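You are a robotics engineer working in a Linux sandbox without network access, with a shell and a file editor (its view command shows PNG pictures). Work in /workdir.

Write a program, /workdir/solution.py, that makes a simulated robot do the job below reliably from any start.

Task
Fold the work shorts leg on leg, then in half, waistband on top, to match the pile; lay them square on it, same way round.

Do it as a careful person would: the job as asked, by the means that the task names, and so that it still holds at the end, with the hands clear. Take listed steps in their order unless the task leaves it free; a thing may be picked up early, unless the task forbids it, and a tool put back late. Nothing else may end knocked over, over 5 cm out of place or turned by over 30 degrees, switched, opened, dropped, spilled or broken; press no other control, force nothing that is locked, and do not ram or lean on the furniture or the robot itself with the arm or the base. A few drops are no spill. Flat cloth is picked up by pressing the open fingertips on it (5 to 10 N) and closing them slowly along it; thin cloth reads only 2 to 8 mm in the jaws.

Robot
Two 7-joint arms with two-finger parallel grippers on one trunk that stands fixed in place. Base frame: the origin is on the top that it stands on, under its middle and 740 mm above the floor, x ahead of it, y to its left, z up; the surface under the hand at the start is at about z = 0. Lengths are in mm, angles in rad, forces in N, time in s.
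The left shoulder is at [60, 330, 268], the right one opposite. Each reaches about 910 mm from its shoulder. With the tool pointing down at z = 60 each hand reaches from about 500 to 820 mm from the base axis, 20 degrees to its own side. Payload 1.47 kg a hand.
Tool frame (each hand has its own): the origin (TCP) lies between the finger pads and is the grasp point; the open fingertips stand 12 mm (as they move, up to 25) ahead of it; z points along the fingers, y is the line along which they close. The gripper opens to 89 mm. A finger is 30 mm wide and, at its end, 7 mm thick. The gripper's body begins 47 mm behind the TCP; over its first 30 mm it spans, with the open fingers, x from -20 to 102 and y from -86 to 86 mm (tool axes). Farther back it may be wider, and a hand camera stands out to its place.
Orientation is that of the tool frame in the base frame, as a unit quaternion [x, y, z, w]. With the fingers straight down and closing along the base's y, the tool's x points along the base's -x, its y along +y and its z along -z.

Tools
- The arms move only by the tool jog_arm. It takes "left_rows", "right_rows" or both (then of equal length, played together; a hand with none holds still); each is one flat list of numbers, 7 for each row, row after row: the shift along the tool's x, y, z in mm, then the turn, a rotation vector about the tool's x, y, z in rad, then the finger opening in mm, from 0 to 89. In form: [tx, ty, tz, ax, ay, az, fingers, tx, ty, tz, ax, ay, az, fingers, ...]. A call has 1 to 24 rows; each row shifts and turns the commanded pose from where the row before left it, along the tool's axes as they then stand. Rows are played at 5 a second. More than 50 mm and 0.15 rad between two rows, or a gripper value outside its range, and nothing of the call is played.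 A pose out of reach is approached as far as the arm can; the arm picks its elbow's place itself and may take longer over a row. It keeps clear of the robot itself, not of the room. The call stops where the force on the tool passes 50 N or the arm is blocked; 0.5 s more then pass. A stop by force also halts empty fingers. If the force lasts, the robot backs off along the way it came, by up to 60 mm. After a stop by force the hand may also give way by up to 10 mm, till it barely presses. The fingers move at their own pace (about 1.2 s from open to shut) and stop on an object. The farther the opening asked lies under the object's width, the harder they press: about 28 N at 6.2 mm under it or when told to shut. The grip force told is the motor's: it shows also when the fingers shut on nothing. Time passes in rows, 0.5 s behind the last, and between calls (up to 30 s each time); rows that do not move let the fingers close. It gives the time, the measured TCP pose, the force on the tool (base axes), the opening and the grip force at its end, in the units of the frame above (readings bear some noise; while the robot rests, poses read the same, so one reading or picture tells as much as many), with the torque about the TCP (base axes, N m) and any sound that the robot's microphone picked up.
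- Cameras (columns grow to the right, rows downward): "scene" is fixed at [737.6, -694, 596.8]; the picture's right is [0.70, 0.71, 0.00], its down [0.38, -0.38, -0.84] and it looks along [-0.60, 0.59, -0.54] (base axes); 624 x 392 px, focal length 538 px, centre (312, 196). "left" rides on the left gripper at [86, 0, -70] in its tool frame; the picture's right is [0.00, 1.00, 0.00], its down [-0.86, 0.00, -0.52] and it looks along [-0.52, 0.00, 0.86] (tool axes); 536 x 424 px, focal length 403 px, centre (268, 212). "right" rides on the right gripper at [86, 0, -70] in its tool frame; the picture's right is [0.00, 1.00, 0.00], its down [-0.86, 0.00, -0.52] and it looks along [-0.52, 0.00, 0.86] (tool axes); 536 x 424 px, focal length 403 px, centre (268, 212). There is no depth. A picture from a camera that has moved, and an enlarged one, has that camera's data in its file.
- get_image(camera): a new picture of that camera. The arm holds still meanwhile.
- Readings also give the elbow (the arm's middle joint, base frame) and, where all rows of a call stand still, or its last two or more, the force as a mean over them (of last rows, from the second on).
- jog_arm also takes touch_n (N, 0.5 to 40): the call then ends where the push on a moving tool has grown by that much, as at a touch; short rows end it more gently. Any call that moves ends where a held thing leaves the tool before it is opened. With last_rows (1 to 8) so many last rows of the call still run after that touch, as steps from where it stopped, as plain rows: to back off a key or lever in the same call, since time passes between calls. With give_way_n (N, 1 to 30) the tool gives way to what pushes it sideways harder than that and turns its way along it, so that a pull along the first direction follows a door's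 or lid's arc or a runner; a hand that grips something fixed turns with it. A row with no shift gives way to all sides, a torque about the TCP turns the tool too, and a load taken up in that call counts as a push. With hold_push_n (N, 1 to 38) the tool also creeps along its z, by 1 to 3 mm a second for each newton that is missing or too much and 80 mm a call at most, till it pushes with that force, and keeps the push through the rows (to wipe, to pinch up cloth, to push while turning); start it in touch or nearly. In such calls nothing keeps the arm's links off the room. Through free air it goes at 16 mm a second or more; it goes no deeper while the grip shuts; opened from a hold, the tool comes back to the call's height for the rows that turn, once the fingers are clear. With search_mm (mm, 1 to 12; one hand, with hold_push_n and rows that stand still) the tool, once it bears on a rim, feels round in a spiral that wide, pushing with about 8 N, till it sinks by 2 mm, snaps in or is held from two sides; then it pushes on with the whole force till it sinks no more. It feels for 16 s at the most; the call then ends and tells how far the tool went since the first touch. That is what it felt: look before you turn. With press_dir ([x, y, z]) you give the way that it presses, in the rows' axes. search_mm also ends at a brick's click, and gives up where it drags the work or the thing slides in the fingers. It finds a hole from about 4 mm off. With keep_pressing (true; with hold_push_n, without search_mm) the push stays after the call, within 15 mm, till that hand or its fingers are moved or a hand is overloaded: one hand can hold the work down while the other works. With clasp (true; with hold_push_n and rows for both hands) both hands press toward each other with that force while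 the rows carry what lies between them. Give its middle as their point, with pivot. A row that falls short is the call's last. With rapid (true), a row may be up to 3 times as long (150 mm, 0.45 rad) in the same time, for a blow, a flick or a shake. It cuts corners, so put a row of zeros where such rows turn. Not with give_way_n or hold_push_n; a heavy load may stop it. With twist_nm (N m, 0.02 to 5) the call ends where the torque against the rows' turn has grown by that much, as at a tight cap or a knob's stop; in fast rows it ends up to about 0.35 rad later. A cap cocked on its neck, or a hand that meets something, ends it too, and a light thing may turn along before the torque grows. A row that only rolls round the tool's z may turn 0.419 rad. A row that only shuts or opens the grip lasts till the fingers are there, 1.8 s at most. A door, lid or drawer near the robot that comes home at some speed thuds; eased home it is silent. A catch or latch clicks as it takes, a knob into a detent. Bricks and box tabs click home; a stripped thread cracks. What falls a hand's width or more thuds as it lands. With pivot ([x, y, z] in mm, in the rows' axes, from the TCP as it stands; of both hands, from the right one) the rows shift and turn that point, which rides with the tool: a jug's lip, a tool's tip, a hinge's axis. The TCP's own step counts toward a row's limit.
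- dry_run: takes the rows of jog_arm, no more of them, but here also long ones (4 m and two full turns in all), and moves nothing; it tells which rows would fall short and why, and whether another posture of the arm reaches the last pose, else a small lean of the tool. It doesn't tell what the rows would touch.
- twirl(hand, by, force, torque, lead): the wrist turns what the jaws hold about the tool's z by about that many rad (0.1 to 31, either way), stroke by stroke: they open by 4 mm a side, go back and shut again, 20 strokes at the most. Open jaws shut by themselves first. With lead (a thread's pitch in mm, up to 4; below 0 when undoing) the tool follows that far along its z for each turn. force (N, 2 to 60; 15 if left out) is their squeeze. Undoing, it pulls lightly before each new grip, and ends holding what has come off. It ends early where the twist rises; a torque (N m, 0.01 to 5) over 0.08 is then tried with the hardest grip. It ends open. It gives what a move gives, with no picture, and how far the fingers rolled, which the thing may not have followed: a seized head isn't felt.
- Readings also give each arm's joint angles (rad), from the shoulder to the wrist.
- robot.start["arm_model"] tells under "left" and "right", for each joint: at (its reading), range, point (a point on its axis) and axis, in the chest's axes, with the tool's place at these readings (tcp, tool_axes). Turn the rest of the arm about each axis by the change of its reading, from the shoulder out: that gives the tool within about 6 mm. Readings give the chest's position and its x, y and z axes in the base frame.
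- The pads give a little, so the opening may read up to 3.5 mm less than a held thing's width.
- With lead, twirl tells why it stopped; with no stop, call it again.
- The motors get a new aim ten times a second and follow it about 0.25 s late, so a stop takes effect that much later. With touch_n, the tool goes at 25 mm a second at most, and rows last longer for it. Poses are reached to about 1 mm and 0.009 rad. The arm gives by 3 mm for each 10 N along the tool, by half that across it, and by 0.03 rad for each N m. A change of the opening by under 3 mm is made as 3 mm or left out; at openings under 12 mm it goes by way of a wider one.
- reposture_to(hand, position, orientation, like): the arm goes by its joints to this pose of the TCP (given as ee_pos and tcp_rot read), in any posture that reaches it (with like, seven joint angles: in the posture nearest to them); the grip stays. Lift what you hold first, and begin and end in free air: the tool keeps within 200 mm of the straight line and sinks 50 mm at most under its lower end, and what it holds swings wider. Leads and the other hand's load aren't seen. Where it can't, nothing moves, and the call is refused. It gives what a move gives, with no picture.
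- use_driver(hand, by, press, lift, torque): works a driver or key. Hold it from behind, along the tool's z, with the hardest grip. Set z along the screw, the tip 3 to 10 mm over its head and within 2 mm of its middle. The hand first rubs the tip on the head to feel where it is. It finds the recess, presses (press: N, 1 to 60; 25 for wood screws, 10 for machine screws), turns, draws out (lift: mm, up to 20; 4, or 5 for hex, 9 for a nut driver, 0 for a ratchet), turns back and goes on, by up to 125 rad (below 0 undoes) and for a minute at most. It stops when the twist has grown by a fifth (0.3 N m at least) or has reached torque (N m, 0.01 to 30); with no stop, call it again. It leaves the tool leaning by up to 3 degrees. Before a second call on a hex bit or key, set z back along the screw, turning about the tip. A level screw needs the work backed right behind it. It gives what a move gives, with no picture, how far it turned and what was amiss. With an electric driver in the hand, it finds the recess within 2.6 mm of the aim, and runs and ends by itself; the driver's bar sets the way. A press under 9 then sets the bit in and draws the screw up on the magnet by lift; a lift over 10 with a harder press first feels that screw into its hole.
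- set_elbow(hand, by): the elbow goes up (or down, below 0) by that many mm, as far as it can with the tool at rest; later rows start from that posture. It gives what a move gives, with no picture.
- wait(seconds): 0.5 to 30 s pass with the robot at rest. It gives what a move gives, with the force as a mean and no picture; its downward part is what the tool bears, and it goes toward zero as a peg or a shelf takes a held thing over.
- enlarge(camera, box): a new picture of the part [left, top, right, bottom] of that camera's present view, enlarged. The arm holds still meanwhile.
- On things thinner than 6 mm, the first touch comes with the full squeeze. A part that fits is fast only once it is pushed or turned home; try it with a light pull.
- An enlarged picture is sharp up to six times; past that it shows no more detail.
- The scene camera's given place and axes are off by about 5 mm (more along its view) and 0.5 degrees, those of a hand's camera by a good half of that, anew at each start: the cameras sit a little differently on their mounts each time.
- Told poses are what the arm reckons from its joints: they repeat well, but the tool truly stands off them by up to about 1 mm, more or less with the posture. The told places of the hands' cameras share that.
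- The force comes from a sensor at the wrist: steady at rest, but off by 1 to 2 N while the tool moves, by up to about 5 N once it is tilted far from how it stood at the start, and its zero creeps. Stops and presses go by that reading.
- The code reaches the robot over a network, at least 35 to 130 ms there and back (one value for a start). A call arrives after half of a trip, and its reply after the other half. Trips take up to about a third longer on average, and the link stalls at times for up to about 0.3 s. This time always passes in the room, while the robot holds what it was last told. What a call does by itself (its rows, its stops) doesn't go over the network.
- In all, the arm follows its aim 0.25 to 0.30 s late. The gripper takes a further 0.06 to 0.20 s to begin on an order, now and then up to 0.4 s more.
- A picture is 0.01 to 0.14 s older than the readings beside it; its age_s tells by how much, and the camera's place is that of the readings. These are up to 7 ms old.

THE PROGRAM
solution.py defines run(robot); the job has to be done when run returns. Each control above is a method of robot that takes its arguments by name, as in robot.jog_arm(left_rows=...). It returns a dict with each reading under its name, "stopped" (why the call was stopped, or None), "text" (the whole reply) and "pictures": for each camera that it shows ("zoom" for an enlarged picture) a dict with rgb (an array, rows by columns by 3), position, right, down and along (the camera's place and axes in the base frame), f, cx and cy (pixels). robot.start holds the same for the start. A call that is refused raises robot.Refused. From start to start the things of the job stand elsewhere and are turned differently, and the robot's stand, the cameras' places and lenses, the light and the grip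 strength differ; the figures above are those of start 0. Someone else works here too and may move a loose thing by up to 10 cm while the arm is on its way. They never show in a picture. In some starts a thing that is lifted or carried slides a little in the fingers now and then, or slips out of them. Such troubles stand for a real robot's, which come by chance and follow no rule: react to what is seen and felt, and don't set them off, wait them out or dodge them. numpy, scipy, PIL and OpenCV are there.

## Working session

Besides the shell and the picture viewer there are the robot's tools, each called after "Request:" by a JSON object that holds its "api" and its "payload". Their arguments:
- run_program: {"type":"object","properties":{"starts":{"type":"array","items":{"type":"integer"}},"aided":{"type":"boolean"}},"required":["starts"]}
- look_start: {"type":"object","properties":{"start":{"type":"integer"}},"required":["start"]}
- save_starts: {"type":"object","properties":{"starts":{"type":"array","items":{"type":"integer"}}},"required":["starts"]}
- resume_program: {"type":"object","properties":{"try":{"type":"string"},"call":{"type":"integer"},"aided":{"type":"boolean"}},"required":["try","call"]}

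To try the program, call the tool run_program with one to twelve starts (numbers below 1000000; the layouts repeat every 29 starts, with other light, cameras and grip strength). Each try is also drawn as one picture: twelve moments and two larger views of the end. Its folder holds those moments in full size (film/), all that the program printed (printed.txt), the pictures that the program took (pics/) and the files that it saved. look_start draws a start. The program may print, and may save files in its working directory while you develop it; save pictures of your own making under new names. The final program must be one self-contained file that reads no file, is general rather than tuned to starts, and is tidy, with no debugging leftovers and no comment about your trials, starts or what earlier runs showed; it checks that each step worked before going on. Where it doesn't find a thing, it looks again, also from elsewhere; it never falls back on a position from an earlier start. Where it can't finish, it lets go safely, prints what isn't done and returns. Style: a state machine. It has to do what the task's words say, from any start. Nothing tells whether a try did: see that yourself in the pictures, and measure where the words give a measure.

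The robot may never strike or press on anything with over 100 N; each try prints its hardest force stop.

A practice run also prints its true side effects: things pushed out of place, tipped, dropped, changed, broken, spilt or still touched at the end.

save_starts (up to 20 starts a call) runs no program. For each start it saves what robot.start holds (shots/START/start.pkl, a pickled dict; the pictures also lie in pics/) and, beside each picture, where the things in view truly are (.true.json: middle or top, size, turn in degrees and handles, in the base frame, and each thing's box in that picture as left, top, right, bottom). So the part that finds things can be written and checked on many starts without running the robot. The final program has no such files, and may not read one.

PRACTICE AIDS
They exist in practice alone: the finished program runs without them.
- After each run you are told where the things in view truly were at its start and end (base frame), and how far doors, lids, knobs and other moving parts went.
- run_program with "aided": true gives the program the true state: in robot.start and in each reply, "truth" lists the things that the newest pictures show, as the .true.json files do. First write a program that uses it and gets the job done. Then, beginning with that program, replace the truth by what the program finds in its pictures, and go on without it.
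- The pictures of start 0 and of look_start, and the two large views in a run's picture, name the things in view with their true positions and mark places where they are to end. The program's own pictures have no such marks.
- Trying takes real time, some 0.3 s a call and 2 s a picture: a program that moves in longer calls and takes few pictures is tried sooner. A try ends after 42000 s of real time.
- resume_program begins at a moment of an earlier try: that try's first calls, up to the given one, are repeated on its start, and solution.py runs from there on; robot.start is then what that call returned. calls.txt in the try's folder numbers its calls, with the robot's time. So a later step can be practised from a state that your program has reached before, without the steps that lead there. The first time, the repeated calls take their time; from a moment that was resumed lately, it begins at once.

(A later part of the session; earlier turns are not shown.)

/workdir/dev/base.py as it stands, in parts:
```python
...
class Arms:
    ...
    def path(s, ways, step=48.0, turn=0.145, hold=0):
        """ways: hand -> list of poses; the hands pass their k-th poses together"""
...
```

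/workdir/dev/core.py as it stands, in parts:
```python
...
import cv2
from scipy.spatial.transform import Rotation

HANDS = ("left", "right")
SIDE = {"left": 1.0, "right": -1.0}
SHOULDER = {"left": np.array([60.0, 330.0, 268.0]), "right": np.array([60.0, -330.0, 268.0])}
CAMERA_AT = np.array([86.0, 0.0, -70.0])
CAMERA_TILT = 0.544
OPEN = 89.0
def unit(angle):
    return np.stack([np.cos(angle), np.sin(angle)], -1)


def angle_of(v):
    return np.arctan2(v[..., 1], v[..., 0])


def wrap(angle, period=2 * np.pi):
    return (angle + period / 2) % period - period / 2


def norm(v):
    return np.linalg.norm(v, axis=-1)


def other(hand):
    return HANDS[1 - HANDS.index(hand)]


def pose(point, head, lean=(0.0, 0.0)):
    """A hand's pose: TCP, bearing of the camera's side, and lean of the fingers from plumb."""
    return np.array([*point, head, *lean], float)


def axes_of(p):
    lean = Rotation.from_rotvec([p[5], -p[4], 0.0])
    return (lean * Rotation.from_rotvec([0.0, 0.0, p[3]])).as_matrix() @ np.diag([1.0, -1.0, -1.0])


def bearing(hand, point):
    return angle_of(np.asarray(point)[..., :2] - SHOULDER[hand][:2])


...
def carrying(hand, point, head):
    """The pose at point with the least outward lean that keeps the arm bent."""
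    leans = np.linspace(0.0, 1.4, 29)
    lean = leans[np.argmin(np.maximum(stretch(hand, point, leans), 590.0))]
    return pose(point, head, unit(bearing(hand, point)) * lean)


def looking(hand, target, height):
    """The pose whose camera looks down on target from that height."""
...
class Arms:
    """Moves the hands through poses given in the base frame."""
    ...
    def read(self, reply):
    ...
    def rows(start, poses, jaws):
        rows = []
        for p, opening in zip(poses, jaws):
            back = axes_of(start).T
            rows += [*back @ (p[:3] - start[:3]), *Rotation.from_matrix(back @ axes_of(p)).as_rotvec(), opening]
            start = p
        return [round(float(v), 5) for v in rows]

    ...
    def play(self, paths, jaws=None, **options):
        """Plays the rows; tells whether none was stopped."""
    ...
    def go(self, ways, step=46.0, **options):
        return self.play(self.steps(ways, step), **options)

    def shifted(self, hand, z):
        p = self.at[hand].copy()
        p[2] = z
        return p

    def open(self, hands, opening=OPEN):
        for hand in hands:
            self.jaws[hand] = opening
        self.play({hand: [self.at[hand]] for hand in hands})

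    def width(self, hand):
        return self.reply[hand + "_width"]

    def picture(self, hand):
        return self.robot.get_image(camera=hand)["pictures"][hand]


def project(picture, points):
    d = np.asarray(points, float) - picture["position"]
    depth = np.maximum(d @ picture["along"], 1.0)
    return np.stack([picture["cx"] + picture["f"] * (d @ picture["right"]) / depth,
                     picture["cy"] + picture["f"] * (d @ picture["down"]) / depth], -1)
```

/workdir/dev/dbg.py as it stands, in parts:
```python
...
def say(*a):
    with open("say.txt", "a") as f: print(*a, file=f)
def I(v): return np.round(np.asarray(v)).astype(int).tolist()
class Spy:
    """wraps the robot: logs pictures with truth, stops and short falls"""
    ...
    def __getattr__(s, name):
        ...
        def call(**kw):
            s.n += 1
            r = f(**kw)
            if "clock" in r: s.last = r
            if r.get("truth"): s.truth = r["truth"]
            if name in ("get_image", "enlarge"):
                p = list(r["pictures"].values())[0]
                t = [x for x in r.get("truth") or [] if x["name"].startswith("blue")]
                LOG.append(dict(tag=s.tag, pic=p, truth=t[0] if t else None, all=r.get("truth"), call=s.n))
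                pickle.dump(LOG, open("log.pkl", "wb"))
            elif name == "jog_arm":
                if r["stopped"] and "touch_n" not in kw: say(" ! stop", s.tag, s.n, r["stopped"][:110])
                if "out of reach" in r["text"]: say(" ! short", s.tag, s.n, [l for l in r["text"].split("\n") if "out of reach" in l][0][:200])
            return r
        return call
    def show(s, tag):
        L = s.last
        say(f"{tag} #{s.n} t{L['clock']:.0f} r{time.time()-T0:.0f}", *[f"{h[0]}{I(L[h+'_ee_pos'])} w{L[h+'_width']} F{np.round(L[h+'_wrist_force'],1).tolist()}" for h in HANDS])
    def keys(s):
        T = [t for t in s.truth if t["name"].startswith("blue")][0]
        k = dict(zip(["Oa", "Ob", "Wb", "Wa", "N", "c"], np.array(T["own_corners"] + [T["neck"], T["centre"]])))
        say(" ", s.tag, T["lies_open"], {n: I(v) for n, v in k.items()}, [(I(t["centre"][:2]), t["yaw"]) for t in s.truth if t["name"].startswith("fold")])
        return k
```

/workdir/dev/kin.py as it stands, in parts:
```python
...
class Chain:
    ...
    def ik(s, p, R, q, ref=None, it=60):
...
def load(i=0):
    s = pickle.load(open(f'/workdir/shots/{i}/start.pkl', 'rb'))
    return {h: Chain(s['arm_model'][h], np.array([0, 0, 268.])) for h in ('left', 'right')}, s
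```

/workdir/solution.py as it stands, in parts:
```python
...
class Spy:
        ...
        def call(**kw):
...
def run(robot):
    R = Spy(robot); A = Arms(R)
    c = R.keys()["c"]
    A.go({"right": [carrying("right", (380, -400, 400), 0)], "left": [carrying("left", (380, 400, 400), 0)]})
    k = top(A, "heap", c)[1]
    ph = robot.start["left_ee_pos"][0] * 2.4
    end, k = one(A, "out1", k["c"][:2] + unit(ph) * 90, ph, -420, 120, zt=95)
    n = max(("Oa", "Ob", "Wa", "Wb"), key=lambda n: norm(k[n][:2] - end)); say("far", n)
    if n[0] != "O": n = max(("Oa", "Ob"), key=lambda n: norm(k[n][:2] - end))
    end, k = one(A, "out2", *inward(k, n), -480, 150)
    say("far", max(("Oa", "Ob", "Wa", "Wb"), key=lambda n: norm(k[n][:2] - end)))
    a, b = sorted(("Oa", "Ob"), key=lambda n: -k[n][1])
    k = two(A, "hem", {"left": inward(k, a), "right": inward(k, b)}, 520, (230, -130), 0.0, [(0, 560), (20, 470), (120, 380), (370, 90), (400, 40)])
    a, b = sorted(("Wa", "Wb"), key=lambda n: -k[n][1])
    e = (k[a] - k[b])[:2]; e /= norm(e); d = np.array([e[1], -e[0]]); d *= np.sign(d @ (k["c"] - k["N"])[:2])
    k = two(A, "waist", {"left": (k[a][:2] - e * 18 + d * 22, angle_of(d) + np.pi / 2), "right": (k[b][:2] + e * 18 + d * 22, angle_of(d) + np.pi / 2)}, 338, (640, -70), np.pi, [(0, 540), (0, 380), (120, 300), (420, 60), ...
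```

View /workdir/dev/a.png

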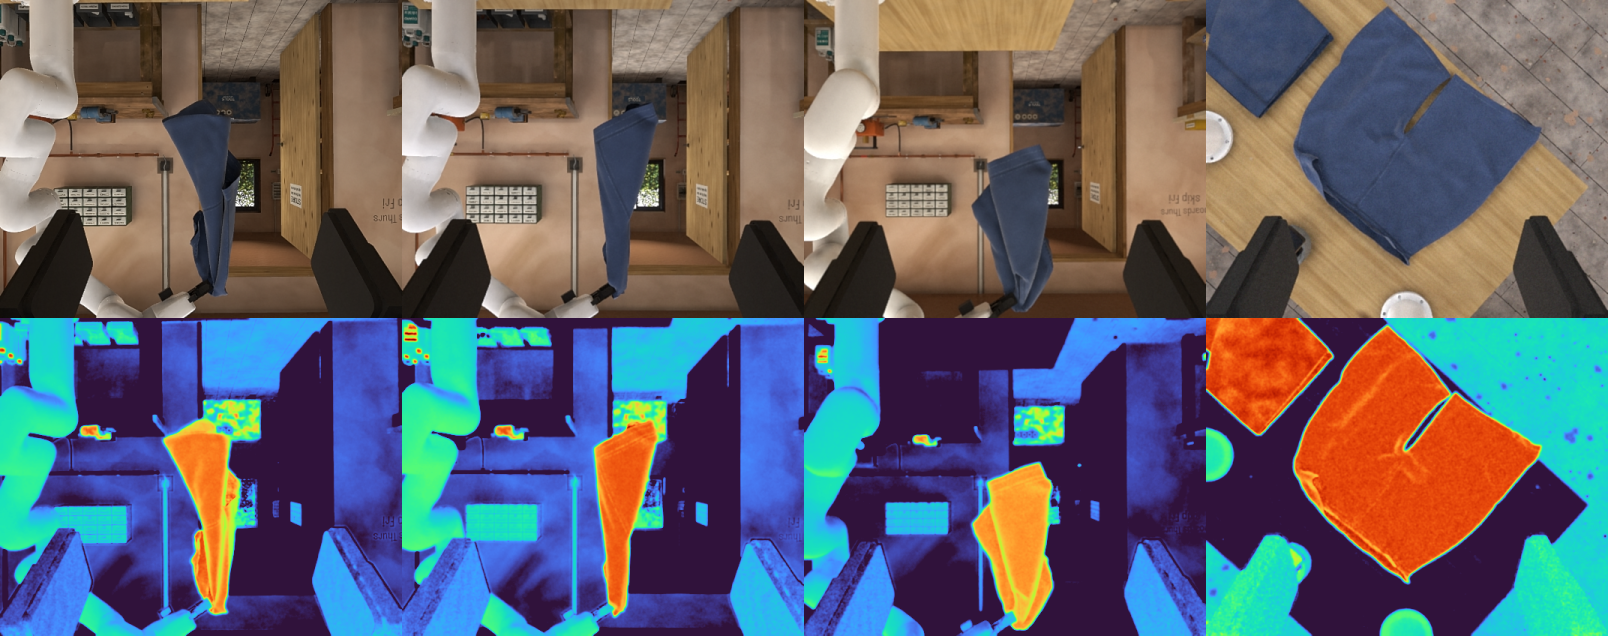

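```bash
cd /workdir && sed -i 's/^from scipy.spatial.transform import Rotation/from scipy import ndimage\nfrom scipy.spatial.transform import Rotation/' dev/core.py && cat >> dev/core.py <<'E'


def blueness(picture):
    """Log of blue over red, counted from the cloth's own."""
    rgb = cv2.GaussianBlur(picture["rgb"][:, :, :3].astype(np.float32), (0, 0), 0.8) + 4.0
    blue = np.log(rgb[..., 2] / rgb[..., 0])
    cloth = blue[blue > 0.15]
    return blue - (np.median(cloth) if cloth.size > 1500 else 0.42)


def sample(image, pixels, outside):
    pixels = pixels.astype(np.float32)
    return cv2.remap(image.astype(np.float32), pixels[..., 0], pixels[..., 1], cv2.INTER_LINEAR,
                     borderMode=cv2.BORDER_CONSTANT, borderValue=outside)


def largest(mask):
    labels, count = ndimage.label(mask)
    return labels == 1 + np.argmax(np.bincount(labels.ravel())[1:]) if count else mask


def facing(hand, point, course, back):
    """The pose whose camera, under the fingers, looks level along course at point."""
    p = pose((0, 0, 0), course + SIDE[hand] * np.pi, unit(course) * (np.pi / 2 - CAMERA_TILT))
    p[:3] = point - np.append(unit(course) * back, 0.0) - axes_of(p) @ CAMERA_AT
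    return p


def lowest_corner(pictures, under):
    """Carves the hanging cloth out of side views; gives its tip and a grip point just above."""
    across, heights = np.arange(-190.0, 191.0, 4.0), np.arange(100.0, 600.0, 4.0)
    points = np.stack(np.meshgrid(under[0] + across, under[1] + across, heights, indexing="ij"), -1)
    points = points.reshape(-1, len(heights), 3)
    votes = np.stack([sample(blueness(p), project(p, points), np.nan) for p in pictures])
    solid = ~np.any(votes < -0.3, 0) & (np.sum(votes >= -0.3, 0) >= len(pictures))
    solid = largest(ndimage.binary_opening(solid.reshape(len(across), len(across), -1), np.ones((2, 2, 2))))
    body = points.reshape(*solid.shape, 3)[solid]
    if len(body) < 200:
        return None
    tip = body[np.argmin(body[:, 2])]
    for rise in np.arange(4.0, 29.0, 4.0):
        layer = body[(abs(body[:, 2] - body[:, 2].min() - rise) < 3) & (norm(body[:, :2] - tip[:2]) < 22)]
        tip = layer.mean(0) if len(layer) else tip
    return tip
E
cat > dev/f2.py <<'E'

def park(h): return pose((260, SIDE[h] * 600, 330), SIDE[h] * 0.9)
def top(A, tag, c, z=740):
    h = "right" if c[1] < 60 else "left"
    A.jaws = {k: OPEN for k in HANDS}
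    up = {k: carrying(k, np.append(A.at[k][:2], max(A.at[k][2], 200)), A.at[k][3]) for k in HANDS}
    A.go({h: [up[h], looking(h, c, z)], other(h): [up[other(h)], park(other(h))]})
    A.robot.tag = tag
    p = A.picture(h)
    return p, A.robot.keys()
def pinch(A, spots, g=56.0, zt=48, push=7):
    P = {}
    for h, (xy, hd) in spots.items():
        b = bearing(h, xy); A.jaws[h] = g
        P[h] = lambda z, xy=xy, hd=b + wrap(hd - b, np.pi): pose((*xy, z), hd)
    if len(spots) == 1:
        o = other(next(iter(spots))); A.go({o: [park(o)]})
    A.go({h: [p(160), p(zt)] for h, p in P.items()})
    A.go({h: [p(5)] for h, p in P.items()}, step=5, touch_n=3)
    gs = [g, g] + list(np.arange(g - 7, 13, -7)) + [0, 0]
    A.play({h: [A.at[h]] * len(gs) for h in spots}, jaws=gs, hold_push_n=push)
    for h in spots: A.jaws[h] = 0.0
    A.robot.show("shut")
def release(A, hands):
    A.open(hands, 50.0)
    A.go({h: [A.shifted(h, A.at[h][2] + 90)] for h in hands})
SPOT = np.array([390.0, -20.0])
def airgrab(A, h, level, tag):
    """h holds; the other takes the lowest corner"""
    o = other(h); A.jaws[o] = OPEN
    p = SPOT - unit(bearing(h, SPOT)) * 40
    cs = -SIDE[o] * np.radians([122, 101, 80])
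    mid = carrying(h, (*(A.at[h][:2] * 0.7 + p * 0.3), max(A.at[h][2], 420)), (A.at[h][3] + bearing(h, p)) / 2)
    A.go({h: [mid, carrying(h, (*p, 790), bearing(h, p))], o: [facing(o, np.append(SPOT, level + 60), cs[0], 420), facing(o, np.append(SPOT, level), cs[0], 330)]})
    A.robot.wait(seconds=1.0); A.robot.tag = tag
    at = np.append(SPOT, level)
    for _ in range(2):
        pics = []
        for c in cs:
            A.go({o: [facing(o, at, c, 330)]}); pics.append(A.picture(o))
        cs = cs[::-1]
        tip = lowest_corner(pics, SPOT); k = A.robot.keys()
        say("  tip", I(tip), sorted((int(norm(k[n] - tip)), n) for n in ("Oa", "Ob", "Wa", "Wb"))[:2])
        if abs(tip[2] - at[2]) < 70: break
        at = tip
    g = facing(o, tip, -SIDE[o] * np.radians(95), 0); g[:3] = tip + np.append(unit(-SIDE[o] * np.radians(95)) * 4, 0)
    pre = g.copy(); pre[:2] -= unit(-SIDE[o] * np.radians(95)) * 110; pre[2] -= 25
    A.jaws[o] = 64.0
    A.go({o: [pre]}); A.go({o: [g]}, step=30)
    A.open([o], 0.0); A.robot.show("grab")
    return 790 - tip[2]
def spread(A, w, c, z):
    A.go({h: [carrying(h, (c[0], c[1] + SIDE[h] * w / 2, z), SIDE[h] * np.pi / 2)] for h in HANDS}, step=40)
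def lay(A, tag, c, w, a, hd, d, path):
    def at(h, s, z): return carrying(h, (*(c + unit(d) * s + SIDE[h] * unit(a) * w / 2), z), hd[h])
    A.go({h: [at(h, *path[0])] for h in HANDS}, step=40)
    A.robot.wait(seconds=0.8); A.robot.show("hang"); A.robot.tag = tag + "hang"; A.picture("scene"); A.robot.keys()
    A.go({h: [at(h, s, z) for s, z in path[1:]] for h in HANDS}, step=30)
    A.robot.show("laid")
    release(A, HANDS)
    return top(A, tag, c + unit(d) * path[-1][0] / 2)
def lift(A, c, w, a, z):
    xy = {h: A.at[h][:2].copy() for h in HANDS}; hd = {h: A.at[h][3] for h in HANDS}
    a0 = angle_of(xy["left"] - xy["right"]); w0 = norm(xy["left"] - xy["right"]); c0 = (xy["left"] + xy["right"]) / 2
    a = a0 + wrap(a - a0)
    def at(h, c, an, w, z): return carrying(h, (*(c + SIDE[h] * unit(an) * w / 2), z), hd[h] + an - a0)
    A.go({h: [at(h, c0, a0, w0, 150)] + [at(h, c0 + (c - c0) * s, a0 + (a - a0) * s, w0 + (w - w0) * s, 150 + (z - 150) * min(1, 2 * s)) for s in (.25, .5, .75, 1)] for h in HANDS}, step=40)
    return {h: A.at[h][3] for h in HANDS}
def taut(A, w):
    e = A.at["left"][:3] - A.at["right"][:3]; w0 = norm(e); e /= w0
    A.go({h: [A.at[h] + np.append(SIDE[h] * e * (w - w0) / 2, [0, 0, 0])] for h in HANDS}, step=5, touch_n=3)
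    w = norm(A.at["left"][:3] - A.at["right"][:3]); say("  taut", int(w), bool(A.reply["stopped"]))
    return w - (12 if A.reply["stopped"] else 0)
def edge_x(p):
    X = np.arange(300.0, 800, 2); pts = np.stack([np.meshgrid(X, np.arange(-350.0, 200, 10))[0], np.meshgrid(X, np.arange(-350.0, 200, 10))[1], np.zeros((55, len(X)))], -1)
    return X[np.nonzero((sample(blueness(p), project(p, pts), 0) < -0.88).sum(0) > 8)[0].max()]
def run(robot):
    R = Spy(robot); A = Arms(R)
    c = R.keys()["c"]
    A.go({"right": [carrying("right", (380, -400, 400), 0)], "left": [carrying("left", (380, 400, 400), 0)]})
    p, k = top(A, "heap", c); ex = edge_x(p); say("edge", ex)
    ph = robot.start["left_ee_pos"][0] * 2.4
    pinch(A, {"right": (k["c"][:2] + unit(ph) * 70, ph)}, zt=95)
    h, level = "right", 380
    for i in range(4):
        L = airgrab(A, h, level, f"air{i}"); level = 280
        if A.width(other(h)) < 1: say("MISSED"); return
        if i and L > 490: break
        A.go({h: [carrying(h, (390, SIDE[h] * 230, 480), SIDE[h] * np.pi / 2)], other(h): [carrying(other(h), (390, -SIDE[h] * 90, 600), -SIDE[h] * 1.2)]}, step=40)
        A.open([h], 60.0); h = other(h)
    spread(A, 440, (420, -70), 540)
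    w = taut(A, 540)
    hd = {h: A.at[h][3] for h in HANDS}
    p, k = lay(A, "hem", np.array([ex, -70]), w, np.pi / 2, hd, np.pi, [(0, 500), (10, 440), (130, 350), (ex - 260, 480 - (ex - 260)), (ex - 250, 40)])
    a, b = sorted(("Wa", "Wb"), key=lambda n: -k[n][1])
    if norm(k[a] - k[b]) < 270 or abs(k[a][1] - k[b][1]) < 200: say("NO WAIST"); return
    e = (k[a] - k[b])[:2]; e /= norm(e); d = np.array([e[1], -e[0]]); d *= np.sign(d @ (k["c"] - k["N"])[:2])
    pinch(A, {"left": (k[a][:2] - e * 18 + d * 20, angle_of(d) + np.pi / 2), "right": (k[b][:2] + e * 18 + d * 20, angle_of(d) + np.pi / 2)})
    hd = lift(A, np.array([480, -30]), 280, np.pi / 2, 520); w = taut(A, 350)
    p, k = lay(A, "waist", np.array([ex + 30, -30]), w, np.pi / 2, hd, np.pi, [(0, 520), (0, 420), (120, 350), (ex - 170, 100), (ex - 140, 38)])
E
python3 - <<'E'
s=open('/workdir/dev/dbg.py').read()
s=s.replace('''        say(" ", s.tag, T["lies_open"], {n: I(v) for n, v in k.items()}, [(I(t["centre"][:2]), t["yaw"]) for t in s.truth if t["name"].startswith("fold")])''','''        say(" ", s.tag, T["lies_open"], *[n + ",".join(map(str, I(v))) for n, v in k.items() if n != "c"])''')
s=s.replace('''*[f"{h[0]}{I(L[h+'_ee_pos'])} w{L[h+'_width']} F{np.round(L[h+'_wrist_force'],1).tolist()}" for h in HANDS])''','''*[f"{h[0]}{','.join(map(str, I(L[h+'_ee_pos'])))} w{L[h+'_width']} F{norm(np.array(L[h+'_wrist_force'])):.1f}" for h in HANDS if L[h+'_width'] < 80])''')
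s=s.replace('''[l for l in r["text"].split("\\n") if "out of reach" in l][0][:200]''','''[l for l in r["text"].split("\\n") if "out of reach" in l][0].replace("hand out of reach, approached as far as the arm can", "")[:110]''').replace('r["stopped"][:110]','r["stopped"][:90]')
open('/workdir/dev/dbg.py','w').write(s)
E
cat dev/core.py dev/dbg.py dev/f2.py > solution.py && python3 - <<'E'
import sys; sys.path.insert(0,'/workdir'); sys.path.insert(0,'/workdir/dev')
from solution import *
import kin
C,s=kin.load(0)
for o in HANDS:
    q=np.array(s[o+'_joint angles']); q=np.array([0.3*SIDE[o],0,0,1.4,0,1.4,0.5])
    for c in -SIDE[o]*np.radians([122,101,80]):
        p=facing(o,np.append(SPOT,280),c,330); q,e,a=C[o].ik(p[:3],axes_of(p),q); print(o,I(p[:3]),np.round(q,2),round(e),round(a,2))
E
```

```text
left [510, 171, 317] [ 0.05  0.35 -0.14  1.56  0.85  1.9   0.91] 0 0.0
left [433, 201, 317] [ 0.04 -0.14 -0.22  2.17  0.9   1.61  0.99] 0 0.0
left [351, 202, 317] [-0.04 -0.73 -0.17  2.68  0.95  1.34  1.26] 0 0.0
right [510, -211, 317] [-0.23  0.37  0.11  1.54  0.75  1.91  0.91] 0 0.0
right [433, -241, 317] [-0.31 -0.1   0.01  2.12  0.87  1.71  0.93] 0 0.0
right [351, -242, 317] [-0.4  -0.65 -0.03  2.61  0.96  1.56  1.11] 0 0.0
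```

Request:
{"api": "run_program", "payload": {"starts": [17,23,13,27,11,21], "aided": true}}

```text
start 17: the program ran to its end; ended at 147 s after 67 calls; force stops 0; side effects: none; picture: runs/012_start17/film.png
truly, at the start (base frame, mm): blue work shorts middle [288.0, -98.0, 27.0], its own corners (two of the hem, then the upper outer ends) [[255.0, -51.0, 2.0], [230.0, -172.0, 1.0], [241.0, -116.0, 13.0], [202.0, -75.0, 1.0]], the middle of its top edge [230.0, -228.0, 34.0], 24% lying open; folded work shorts middle [317.0, 421.0, 24.0], turned 91.0 degrees; folded work shorts middle [336.0, 423.0, 8.0], turned 88.0 degrees
truly, at the end (base frame, mm): blue work shorts middle [357.0, -16.0, 6.0], its own corners (two of the hem, then the upper outer ends) [[587.0, 247.0, 2.0], [544.0, -210.0, 1.0], [151.0, -215.0, 15.0], [153.0, 148.0, 22.0]], the middle of its top edge [143.0, -30.0, 6.0], 86% lying open; folded work shorts middle [317.0, 421.0, 24.0], turned 91.0 degrees; folded work shorts middle [336.0, 423.0, 8.0], turned 88.0 degrees

start 23: the program ran to its end; ended at 70 s after 38 calls; force stops 0; side effects: work shorts is still touched; picture: runs/012_start23/film.png
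truly, at the start (base frame, mm): blue work shorts middle [327.0, -39.0, 27.0], its own corners (two of the hem, then the upper outer ends) [[276.0, -11.0, 2.0], [307.0, -131.0, 1.0], [292.0, -76.0, 13.0], [239.0, -56.0, 1.0]], the middle of its top edge [331.0, -181.0, 33.0], 24% lying open; folded work shorts middle [301.0, 391.0, 24.0], turned 101.0 degrees; folded work shorts middle [318.0, 389.0, 8.0], turned 98.0 degrees
truly, at the end (base frame, mm): blue work shorts middle [356.0, 26.0, 347.0], its own corners (two of the hem, then the upper outer ends) [[381.0, 26.0, 68.0], [366.0, 5.0, 778.0], [358.0, -63.0, 296.0], [361.0, 145.0, 111.0]], the middle of its top edge [253.0, 83.0, 222.0], 13% lying open; folded work shorts middle [301.0, 391.0, 24.0], turned 101.0 degrees; folded work shorts middle [318.0, 389.0, 8.0], turned 98.0 degrees

start 13: the program ran to its end; ended at 97 s after 48 calls; force stops 0; side effects: none; picture: runs/012_start13/film.png
truly, at the start (base frame, mm): blue work shorts middle [388.0, -71.0, 27.0], its own corners (two of the hem, then the upper outer ends) [[352.0, -26.0, 2.0], [336.0, -149.0, 1.0], [343.0, -92.0, 13.0], [301.0, -54.0, 1.0]], the middle of its top edge [339.0, -205.0, 34.0], 24% lying open
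truly, at the end (base frame, mm): blue work shorts middle [371.0, -31.0, 12.0], its own corners (two of the hem, then the upper outer ends) [[228.0, -308.0, 2.0], [379.0, 249.0, 18.0], [544.0, 94.0, 7.0], [582.0, -168.0, 10.0]], the middle of its top edge [566.0, 7.0, 25.0], 63% lying open; folded work shorts middle [365.0, 448.0, 24.0], turned 105.0 degrees; folded work shorts middle [384.0, 445.0, 8.0], turned 102.0 degrees

start 27: the program ran to its end; ended at 156 s after 68 calls; force stops 1, the hardest at 62 N; side effects: none; picture: runs/012_start27/film.png
truly, at the start (base frame, mm): blue work shorts middle [375.0, -10.0, 27.0], its own corners (two of the hem, then the upper outer ends) [[350.0, 43.0, 2.0], [306.0, -75.0, 1.0], [326.0, -20.0, 13.0], [294.0, 27.0, 1.0]], the middle of its top edge [297.0, -129.0, 33.0], 24% lying open; folded work shorts middle [322.0, 342.0, 24.0], turned 98.0 degrees; folded work shorts middle [340.0, 341.0, 8.0], turned 95.0 degrees
truly, at the end (base frame, mm): blue work shorts middle [362.0, -39.0, 5.0], its own corners (two of the hem, then the upper outer ends) [[597.0, -308.0, 15.0], [601.0, 212.0, 2.0], [152.0, 153.0, 28.0], [145.0, -220.0, 18.0]], the middle of its top edge [120.0, -37.0, 8.0], 89% lying open; folded work shorts middle [320.0, 342.0, 24.0], turned 99.0 degrees; folded work shorts middle [340.0, 341.0, 8.0], turned 95.0 degrees

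start 11: the program ran to its end; ended at 70 s after 37 calls; force stops 0; side effects: work shorts is still touched; picture: runs/012_start11/film.png
truly, at the start (base frame, mm): blue work shorts middle [318.0, -52.0, 27.0], its own corners (two of the hem, then the upper outer ends) [[274.0, -16.0, 2.0], [283.0, -140.0, 1.0], [278.0, -83.0, 13.0], [230.0, -54.0, 1.0]], the middle of its top edge [297.0, -193.0, 34.0], 24% lying open; folded work shorts middle [321.0, 357.0, 24.0], turned 73.0 degrees; folded work shorts middle [331.0, 342.0, 8.0], turned 70.0 degrees
truly, at the end (base frame, mm): blue work shorts middle [352.0, 57.0, 518.0], its own corners (two of the hem, then the upper outer ends) [[379.0, 154.0, 230.0], [426.0, -20.0, 792.0], [395.0, -109.0, 538.0], [391.0, 136.0, 276.0]], the middle of its top edge [345.0, 11.0, 403.0], 12% lying open; folded work shorts middle [321.0, 357.0, 24.0], turned 73.0 degrees; folded work shorts middle [331.0, 342.0, 8.0], turned 70.0 degrees

start 21: the program crashed; ended at 72 s after 41 calls; force stops 0; side effects: none; picture: runs/012_start21/film.png
truly, at the start (base frame, mm): blue work shorts middle [304.0, -114.0, 27.0], its own corners (two of the hem, then the upper outer ends) [[257.0, -81.0, 2.0], [275.0, -203.0, 1.0], [266.0, -147.0, 13.0], [215.0, -122.0, 1.0]], the middle of its top edge [294.0, -256.0, 33.0], 24% lying open
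truly, at the end (base frame, mm): blue work shorts middle [372.0, -44.0, 20.0], its own corners (two of the hem, then the upper outer ends) [[459.0, -3.0, 2.0], [458.0, -264.0, 2.0], [291.0, -165.0, 7.0], [283.0, 140.0, 1.0]], the middle of its top edge [322.0, -3.0, 6.0], 28% lying open
AttributeError: 'NoneType' object has no attribute 'rint'

The above exception was the direct cause of the following exception:

Traceback (most recent call last):
TypeError: loop of ufunc does not support argument 0 of type NoneType which has no callable rint method

During handling of the above exception, another exception occurred:

AttributeError: 'NoneType' object has no attribute 'rint'

The above exception was the direct cause of the following exception:

Traceback (most recent call last):
  File "solution.py", line 317, in run
    L = airgrab(A, h, level, f"air{i}"); level = 280
  File "solution.py", line 274, in airgrab
    say("  tip", I(tip), sorted((int(norm(k[n] - tip)), n) for n in ("Oa", "Ob", "Wa", "Wb"))[:2])
                 ~^^^^^
  File "solution.py", line 203, in I
    def I(v): return np.round(np.asarray(v)).astype(int).tolist()
                     ~~~~~~~~^^^^^^^^^^^^^^^
TypeError: loop of ufunc does not support argument 0 of type NoneType which has no callable rint method
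```

```bash
cd /workdir && for s in 17 23 13 27 11 21; do echo "== $s"; tail -n +3 runs/012_start$s/say.txt | sed "s/'//g; s/, /,/g"; done; python3 dev/show.py 4 0.66 hemhang,hem,waisthang,waist runs/012_start17 runs/012_start27 runs/012_start13
```

```text
== 17
edge 596.0
shut #7 t21 r118 r312,-163,41 w9.6 F6.5
 ! short heap 8 left : row 11 (row 11: the arm is stretched; short by 13.0 mm and 0.017 rad)
  air0 0.13 Oa347,-30,4 Ob296,-58,18 Wb321,-103,235 Wa279,-135,216 N247,-161,340
  tip [328,-193,140] [(107,Wa),(130,Wb)]
  air0 0.13 Oa346,-30,4 Ob296,-58,18 Wb321,-103,235 Wa279,-135,216 N247,-161,340
  tip [256,-192,128] [(107,Wa),(153,Wb)]
grab #24 t47 r328 l256,-196,128 w4.7 F2.2 r327,-125,422 w6.5 F3.6
  air1 0.1 Oa393,-79,738 Ob398,40,178 Wb303,-1,202 Wa463,-18,401 N359,89,328
  tip [357,120,204] [(93,Ob),(133,Wb)]
  air1 0.1 Oa393,-79,738 Ob399,40,178 Wb303,0,202 Wa463,-18,401 N360,90,328
  tip [391,42,212] [(34,Ob),(98,Wb)]
grab #43 t82 r563 l362,9,790 w3.7 F2.2 r392,46,212 w2.5 F2.7
  taut 540 False
hang #48 t96 r647 l596,201,501 w3.7 F1.7 r596,-340,501 w2.5 F1.3
  hemhang 0.15 Oa601,243,391 Ob626,-343,466 Wb596,-170,58 Wa584,149,113 N563,-8,94
laid #50 t103 r699 l252,201,40 w3.7 F4.9 r250,-341,38 w2.5 F1.2
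  hem 0.62 Oa228,250,1 Ob239,-342,10 Wb565,-196,7 Wa512,164,7 N532,-15,2
shut #57 t124 r776 l495,141,27 w10.5 F8.9 r544,-181,28 w5.6 F6.9
  taut 341 True
hang #61 t133 r841 l626,134,521 w5.3 F1.1 r626,-195,521 w4.7 F0.4
  waisthang 0.14 Oa596,171,65 Ob535,-215,79 Wb636,-212,504 Wa641,147,498 N679,-26,472
laid #63 t139 r884 l170,133,38 w5.3 F3.0 r170,-195,37 w4.7 F1.6
  waist 0.86 Oa587,247,2 Ob544,-210,1 Wb151,-215,15 Wa153,148,22 N143,-30,6
== 23
edge 554.0
shut #7 t22 r105 r259,-25,32 w7.7 F7.3
  air0 0.11 Oa360,-59,480 Ob379,-21,321 Wb451,-46,484 Wa399,-28,747 N389,-71,654
  tip [380,-141,348] [(123,Ob),(156,Oa)]
grab #18 t40 r263 l380,-144,349 w1.0 F1.5 r364,-49,787 w7.3 F2.3
  air1 0.11 Oa403,6,71 Ob366,5,778 Wb423,-54,301 Wa304,42,101 N251,-27,219
  tip [239,152,128] [(130,Wa),(226,Oa)]
 ! short air1 30 right : row 4 (row 4: the arm would meet the robots body; short by 33.0 mm and 0.0 rad)
  air1 0.12 Oa407,40,71 Ob366,5,778 Wb438,-25,300 Wa301,44,101 N265,-40,217
  tip [280,138,140] [(104,Wa),(175,Oa)]
grab #38 t70 r430 l363,9,790 w1.0 F2.9 r279,143,140 w0.0 F0.8
MISSED
== 13
edge 604.0
shut #7 t20 r100 r392,1,39 w8.5 F8.2
 ! short heap 8 left : row 11 (row 11: the arm is stretched; short by 16.0 mm and 0.035 rad)
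  air0 0.13 Oa343,7,260 Ob341,23,1 Wb393,-73,48 Wa309,-2,197 N288,-106,201
  tip [344,-193,140] [(158,Wb),(201,Wa)]
  air0 0.13 Oa346,5,259 Ob411,24,1 Wb384,-81,48 Wa327,-17,192 N269,-43,197
  tip [365,-165,128] [(117,Wb),(166,Wa)]
grab #24 t43 r282 l366,-169,128 w28.1 F4.7 r382,-16,418 w6.4 F7.2
  air1 0.12 Oa372,-25,198 Ob327,18,677 Wb464,-99,368 Wa301,84,309 N436,35,273
  tip [361,30,220] [(59,Oa),(120,Wa)]
grab #37 t71 r462 l363,9,791 w2.8 F2.1 r361,34,220 w2.8 F0.4
  taut 539 False
hang #42 t83 r528 l604,200,499 w3.2 F1.6 r604,-340,500 w2.3 F2.0
  hemhang 0.21 Oa608,-319,485 Ob701,204,373 Wb546,81,65 Wa614,-173,80 N663,-18,100
 ! short hemhang 44 right : row 20 (row 20: the arm would meet the robots body; short by 17.0 mm and 0.0 rad)
laid #44 t89 r561 l254,202,68 w3.2 F0.2 r258,-338,83 w2.3 F0.5
  hem 0.63 Oa228,-308,2 Ob379,249,18 Wb544,94,7 Wa582,-168,10 N566,7,25
NO WAIST
== 27
edge 602.0
shut #7 t22 r113 r351,57,34 w10.9 F6.9
  air0 0.11 Oa459,-1,549 Ob401,25,286 Wb340,-32,401 Wa456,-15,636 N336,56,575
  tip [338,-117,308] [(126,Wb),(156,Ob)]
  air0 0.11 Oa459,-1,549 Ob400,25,286 Wb340,-33,401 Wa456,-15,635 N336,56,575
  tip [388,26,320] [(36,Ob),(111,Wb)]
grab #24 t51 r300 l388,22,320 w2.7 F1.7 r362,-45,786 w7.4 F1.9
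  air1 0.12 Oa348,34,102 Ob406,-21,778 Wb409,73,344 Wa353,55,120 N446,-47,237
  tip [275,122,128] [(102,Wa),(116,Oa)]
 ! short air1 36 right : row 5 (row 5: the arm would meet the robots body; short by 23.0 mm and 0.0 rad)
  air1 0.11 Oa333,38,103 Ob407,-19,779 Wb419,88,348 Wa333,59,121 N443,-27,236
  tip [340,-29,208] [(123,Wa),(124,Oa)]
grab #44 t90 r512 l362,9,791 w2.7 F2.4 r339,-24,208 w5.9 F0.4
  taut 538 False
hang #49 t102 r587 l603,200,500 w2.7 F1.4 r602,-340,499 w5.9 F1.9
  hemhang 0.16 Oa601,-372,320 Ob611,211,447 Wb575,-42,107 Wa597,-370,253 N619,-222,175
 ! stop hemhang 51 stopped in row 21 (left hand): the force on the tool passed its limit at 62 N (the reading
laid #51 t107 r622 l257,197,61 w2.7 F4.8 r254,-340,56 w4.7 F0.5
  hem 0.53 Oa311,-398,1 Ob254,204,35 Wb515,-43,3 Wa393,-396,15 N466,-229,2
shut #58 t130 r709 l488,-55,28 w12.5 F7.3 r381,-372,30 w4.7 F7.6
  taut 349 False
hang #62 t139 r769 l632,145,521 w11.7 F2.8 r632,-205,520 w4.3 F2.7
  waisthang 0.12 Oa630,-285,63 Ob614,172,63 Wb642,162,504 Wa639,-221,509 N650,-33,522
 ! short waisthang 64 right : row 24 (row 24: joint 2,4 at its end (1 is at the shoulder); short by 9.0 mm and 0.0 rad)
laid #64 t147 r825 l172,144,37 w12.1 F2.5 r179,-203,43 w4.3 F2.5
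  waist 0.89 Oa597,-308,15 Ob601,212,2 Wb152,153,28 Wa145,-220,18 N120,-37,8
== 11
edge 600.0
shut #7 t22 r119 r301,18,38 w8.8 F8.3
 ! short heap 8 left : row 11 (row 11: the arm is stretched; short by 14.0 mm and 0.035 rad)
  air0 0.14 Oa313,15,329 Ob309,0,2 Wb325,-26,62 Wa293,28,198 N202,-67,202
  tip [260,-193,148] [(198,Wb),(228,Wa)]
 ! short air0 16 left : row 6 (row 6: the arm would meet the robots body; short by 45.0 mm and 0.0 rad)
  air0 0.15 Oa317,11,328 Ob406,-7,1 Wb291,-57,45 Wa323,9,196 N199,-4,201
  tip [250,-192,128] [(163,Wb),(224,Wa)]
grab #24 t46 r345 l251,-195,129 w4.4 F7.4 r318,-4,417 w6.8 F8.3
  air1 0.12 Oa395,26,214 Ob426,-20,793 Wb423,-113,546 Wa391,65,267 N329,-32,408
  tip [332,139,240] [(98,Wa),(131,Oa)]
grab #37 t70 r580 l363,9,791 w4.4 F1.8 r332,142,241 w0.0 F1.1
MISSED
== 21
edge 608.0
shut #7 t20 r108 r362,-73,37 w8.4 F6.7
  air0 0.13 Oa457,-13,456 Ob439,-35,555 Wb376,-109,498 Wa304,-50,526 N271,-59,602
  tip [436,33,484] [(58,Oa),(98,Ob)]
 ! short air0 20 left : row 6 (row 6: the arm is stretched; short by 14.0 mm and 0.07 rad)
  air0 0.13 Oa457,-12,456 Ob439,-35,555 Wb375,-110,498 Wa303,-49,526 N271,-59,602
  tip [421,-105,488] [(47,Wb),(98,Ob)]
grab #24 t47 r327 l421,-108,487 w2.4 F0.5 r363,-46,787 w6.8 F2.6
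 ! stop air0 27 stopped in row 1 (left hand): the held thing left the tool; the commanded pose is now the 
  air1 0.28 Oa459,-3,2 Ob458,-264,2 Wb291,-165,7 Wa283,140,1 N322,-3,6
  tip [358,82,128] [(158,Wa),(182,Oa)]
  air1 0.28 Oa459,-3,2 Ob458,-264,2 Wb291,-165,7 Wa283,140,1 N322,-3,6
```

View /workdir/dev/a.png

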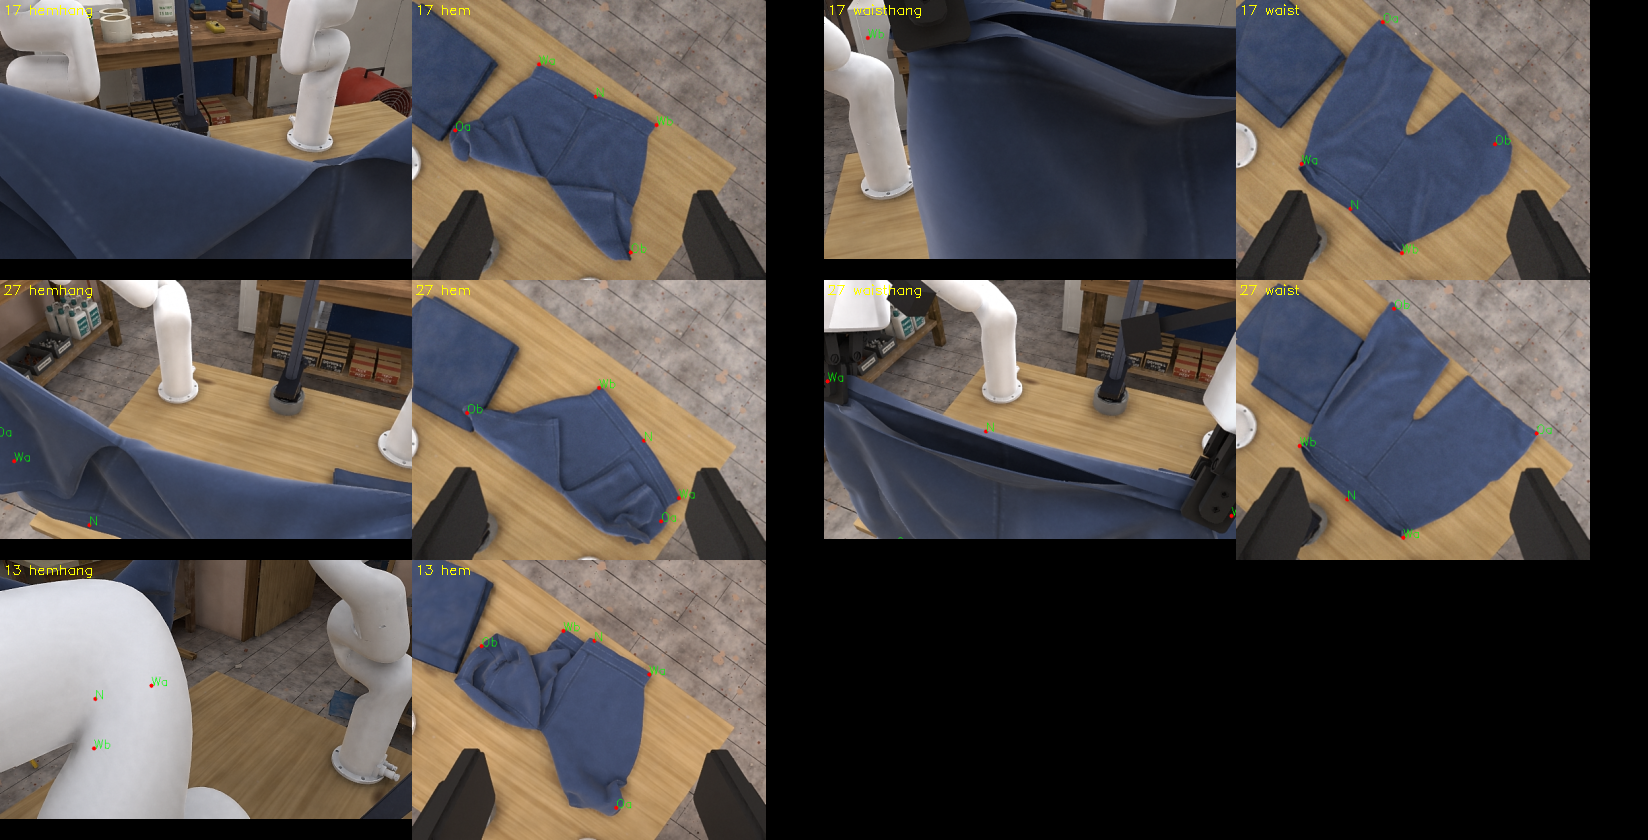

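```bash
cd /workdir
cat > dev/f3.py <<'E'

def run(robot):
    A = Arms(robot)
    print([np.round(r, 2).tolist() for r in robot.start["arm_model"]["left"]["range"]])
    A.go({"right": [carrying("right", (380, -400, 400), 0)], "left": [carrying("left", (380, 400, 400), 0)]})
    def ok(**w):
        t = robot.dry_run(**{h + "_rows": A.rows(A.at[h], p, [w.get("g", 56.0)] * len(p)) for h, p in w.items() if h in HANDS})["text"]
        ok.why = t[t.find("(") + 1:][:50]
        return "every row" in t
    def least(f, vals):
        good = None
        for v in vals:
            if not f(v): return f"{good} ({ok.why[6:36]})"
            good = v
        return f"<={good}"
    S = SHOULDER["right"][:2]
    for hd in (0, 1.57, -1.57):
        for ln in (0, 0.5):
            print("base", hd, ln, least(lambda r: ok(right=[pose((*(S + (350, 0)), 100), hd, (-ln, 0)), pose((*(S + (r, 0)), 28), hd, (-ln, 0))]), range(270, 90, -10)))
    for hd in (0, 1.57):
        for ln in (0, 0.5):
            print("pole", hd, ln, least(lambda x: ok(right=[pose((350, 0, 100), hd, (-ln, 0)), pose((x, 0, 28), hd, (-ln, 0))]), range(220, 40, -10)))
    for ln in (0.0, 0.4, 0.8, 1.1):
        for z in (290, 200):
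            print("lay", ln, z, "left base", least(lambda x: ok(g=0.0, left=[pose((400, 330, z), 1.57, (-ln, 0)), pose((x, 330, z), 1.57, (-ln, 0))]), range(280, 90, -15)),
              "pole", least(lambda x: ok(g=0.0, right=[pose((400, -70, z), 1.57, (-ln, 0)), pose((x, -70, z), 1.57, (-ln, 0))]), range(200, 30, -15)))
    for y in (200, 0, -100):
        for ln in (0, 0.7):
            print("pair", y, ln, least(lambda w: ok(g=0.0, left=[pose((400, 330, 200), 1.57, (-ln, 0)), pose((400, y + w, 200), 1.57, (-ln, 0))], right=[pose((400, -330, 200), 1.57, (-ln, 0)), pose((400, y, 200), 1.57, (-ln, 0))]), range(260, 90, -20)))
    print("far", least(lambda r: ok(right=[pose((60 + r, -330, 28), 0)]), range(680, 760, 10)))
    for s in (1, -1):
        print("roll", s, least(lambda a: ok(right=[pose((450, -330, 100), s * a / 2), pose((450, -330, 100), s * a)]), np.round(np.arange(2.8, 5.5, 0.2), 1)))
E
cat dev/core.py dev/f3.py > solution.py
```

```text
(no output)
```

Request:
{"api": "run_program", "payload": {"starts": [8], "aided": true}}

```text
start 8: the program ran to its end; ended at 34 s after 380 calls; force stops 0; side effects: none; picture: runs/013_start8/film.png
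truly, at the start (base frame, mm): blue work shorts middle [309.0, -142.0, 27.0], its own corners (two of the hem, then the upper outer ends) [[283.0, -90.0, 1.0], [243.0, -208.0, 1.0], [261.0, -153.0, 13.0], [227.0, -109.0, 1.0]], the middle of its top edge [235.0, -263.0, 33.0], 24% lying open; folded work shorts middle [299.0, 250.0, 24.0], turned 82.0 degrees; folded work shorts middle [316.0, 241.0, 8.0], turned 80.0 degrees
truly, at the end (base frame, mm): blue work shorts middle [309.0, -142.0, 27.0], its own corners (two of the hem, then the upper outer ends) [[283.0, -90.0, 1.0], [243.0, -208.0, 1.0], [261.0, -153.0, 13.0], [227.0, -109.0, 1.0]], the middle of its top edge [235.0, -263.0, 33.0], 24% lying open; folded work shorts middle [299.0, 250.0, 24.0], turned 82.0 degrees; folded work shorts middle [316.0, 241.0, 8.0], turned 80.0 degrees
[[-3.05, 3.05], [-2.02, 2.06], [-3.05, 3.05], [-0.05, 3.16], [-3.05, 3.05], [-1.66, 3.11], [-3.05, 3.05]]
base 0 0 180 ( joint 4 at its end (1 is at t)
base 0 0.5 <=100
base 1.57 0 180 ( joint 4 at its end (1 is at t)
base 1.57 0.5 140 ( the arm would meet the robot')
base -1.57 0 180 ( joint 4 at its end (1 is at t)
base -1.57 0.5 140 ( the arm would meet the robot')
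pole 0 0 70 ( the arm would meet the robot')
pole 0 0.5 <=50
pole 1.57 0 120 ( the arm would meet the robot')
pole 1.57 0.5 110 ( the arm would meet the robot')
lay 0.0 290 left base 190 ( the arm would meet the robot') pole <=35
lay 0.0 200 left base 220 ( the arm would meet the robot') pole <=35
lay 0.4 290 left base 175 ( the arm would meet the robot') pole <=35
lay 0.4 200 left base 190 ( the arm would meet the robot') pole <=35
lay 0.8 290 left base 145 ( the arm would meet the robot') pole <=35
lay 0.8 200 left base 175 ( the arm would meet the robot') pole <=35
lay 1.1 290 left base 115 ( the arm would meet the robot') pole <=35
lay 1.1 200 left base 160 ( the arm would meet the robot') pole <=35
pair 200 0 <=100
pair 200 0.7 None ( the arm is stretched; short b)
pair 0 0 <=100
pair 0 0.7 <=100
pair -100 0 <=100
pair -100 0.7 <=100
far 720 ( the arm is stretched; short b)
roll 1 4.0 ( joint 7 at its end (1 is at t)
roll -1 4.0 ( joint 7 at its end (1 is at t)
```

```bash
cd /workdir && cat runs/013_start8/printed.txt
```

```text
[[-3.05, 3.05], [-2.02, 2.06], [-3.05, 3.05], [-0.05, 3.16], [-3.05, 3.05], [-1.66, 3.11], [-3.05, 3.05]]
base 0 0 180 ( joint 4 at its end (1 is at t)
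base 0 0.5 <=100
base 1.57 0 180 ( joint 4 at its end (1 is at t)
base 1.57 0.5 140 ( the arm would meet the robot')
base -1.57 0 180 ( joint 4 at its end (1 is at t)
base -1.57 0.5 140 ( the arm would meet the robot')
pole 0 0 70 ( the arm would meet the robot')
pole 0 0.5 <=50
pole 1.57 0 120 ( the arm would meet the robot')
pole 1.57 0.5 110 ( the arm would meet the robot')
lay 0.0 290 left base 190 ( the arm would meet the robot') pole <=35
lay 0.0 200 left base 220 ( the arm would meet the robot') pole <=35
lay 0.4 290 left base 175 ( the arm would meet the robot') pole <=35
lay 0.4 200 left base 190 ( the arm would meet the robot') pole <=35
lay 0.8 290 left base 145 ( the arm would meet the robot') pole <=35
lay 0.8 200 left base 175 ( the arm would meet the robot') pole <=35
lay 1.1 290 left base 115 ( the arm would meet the robot') pole <=35
lay 1.1 200 left base 160 ( the arm would meet the robot') pole <=35
pair 200 0 <=100
pair 200 0.7 None ( the arm is stretched; short b)
pair 0 0 <=100
pair 0 0.7 <=100
pair -100 0 <=100
pair -100 0.7 <=100
far 720 ( the arm is stretched; short b)
roll 1 4.0 ( joint 7 at its end (1 is at t)
roll -1 4.0 ( joint 7 at its end (1 is at t)
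```

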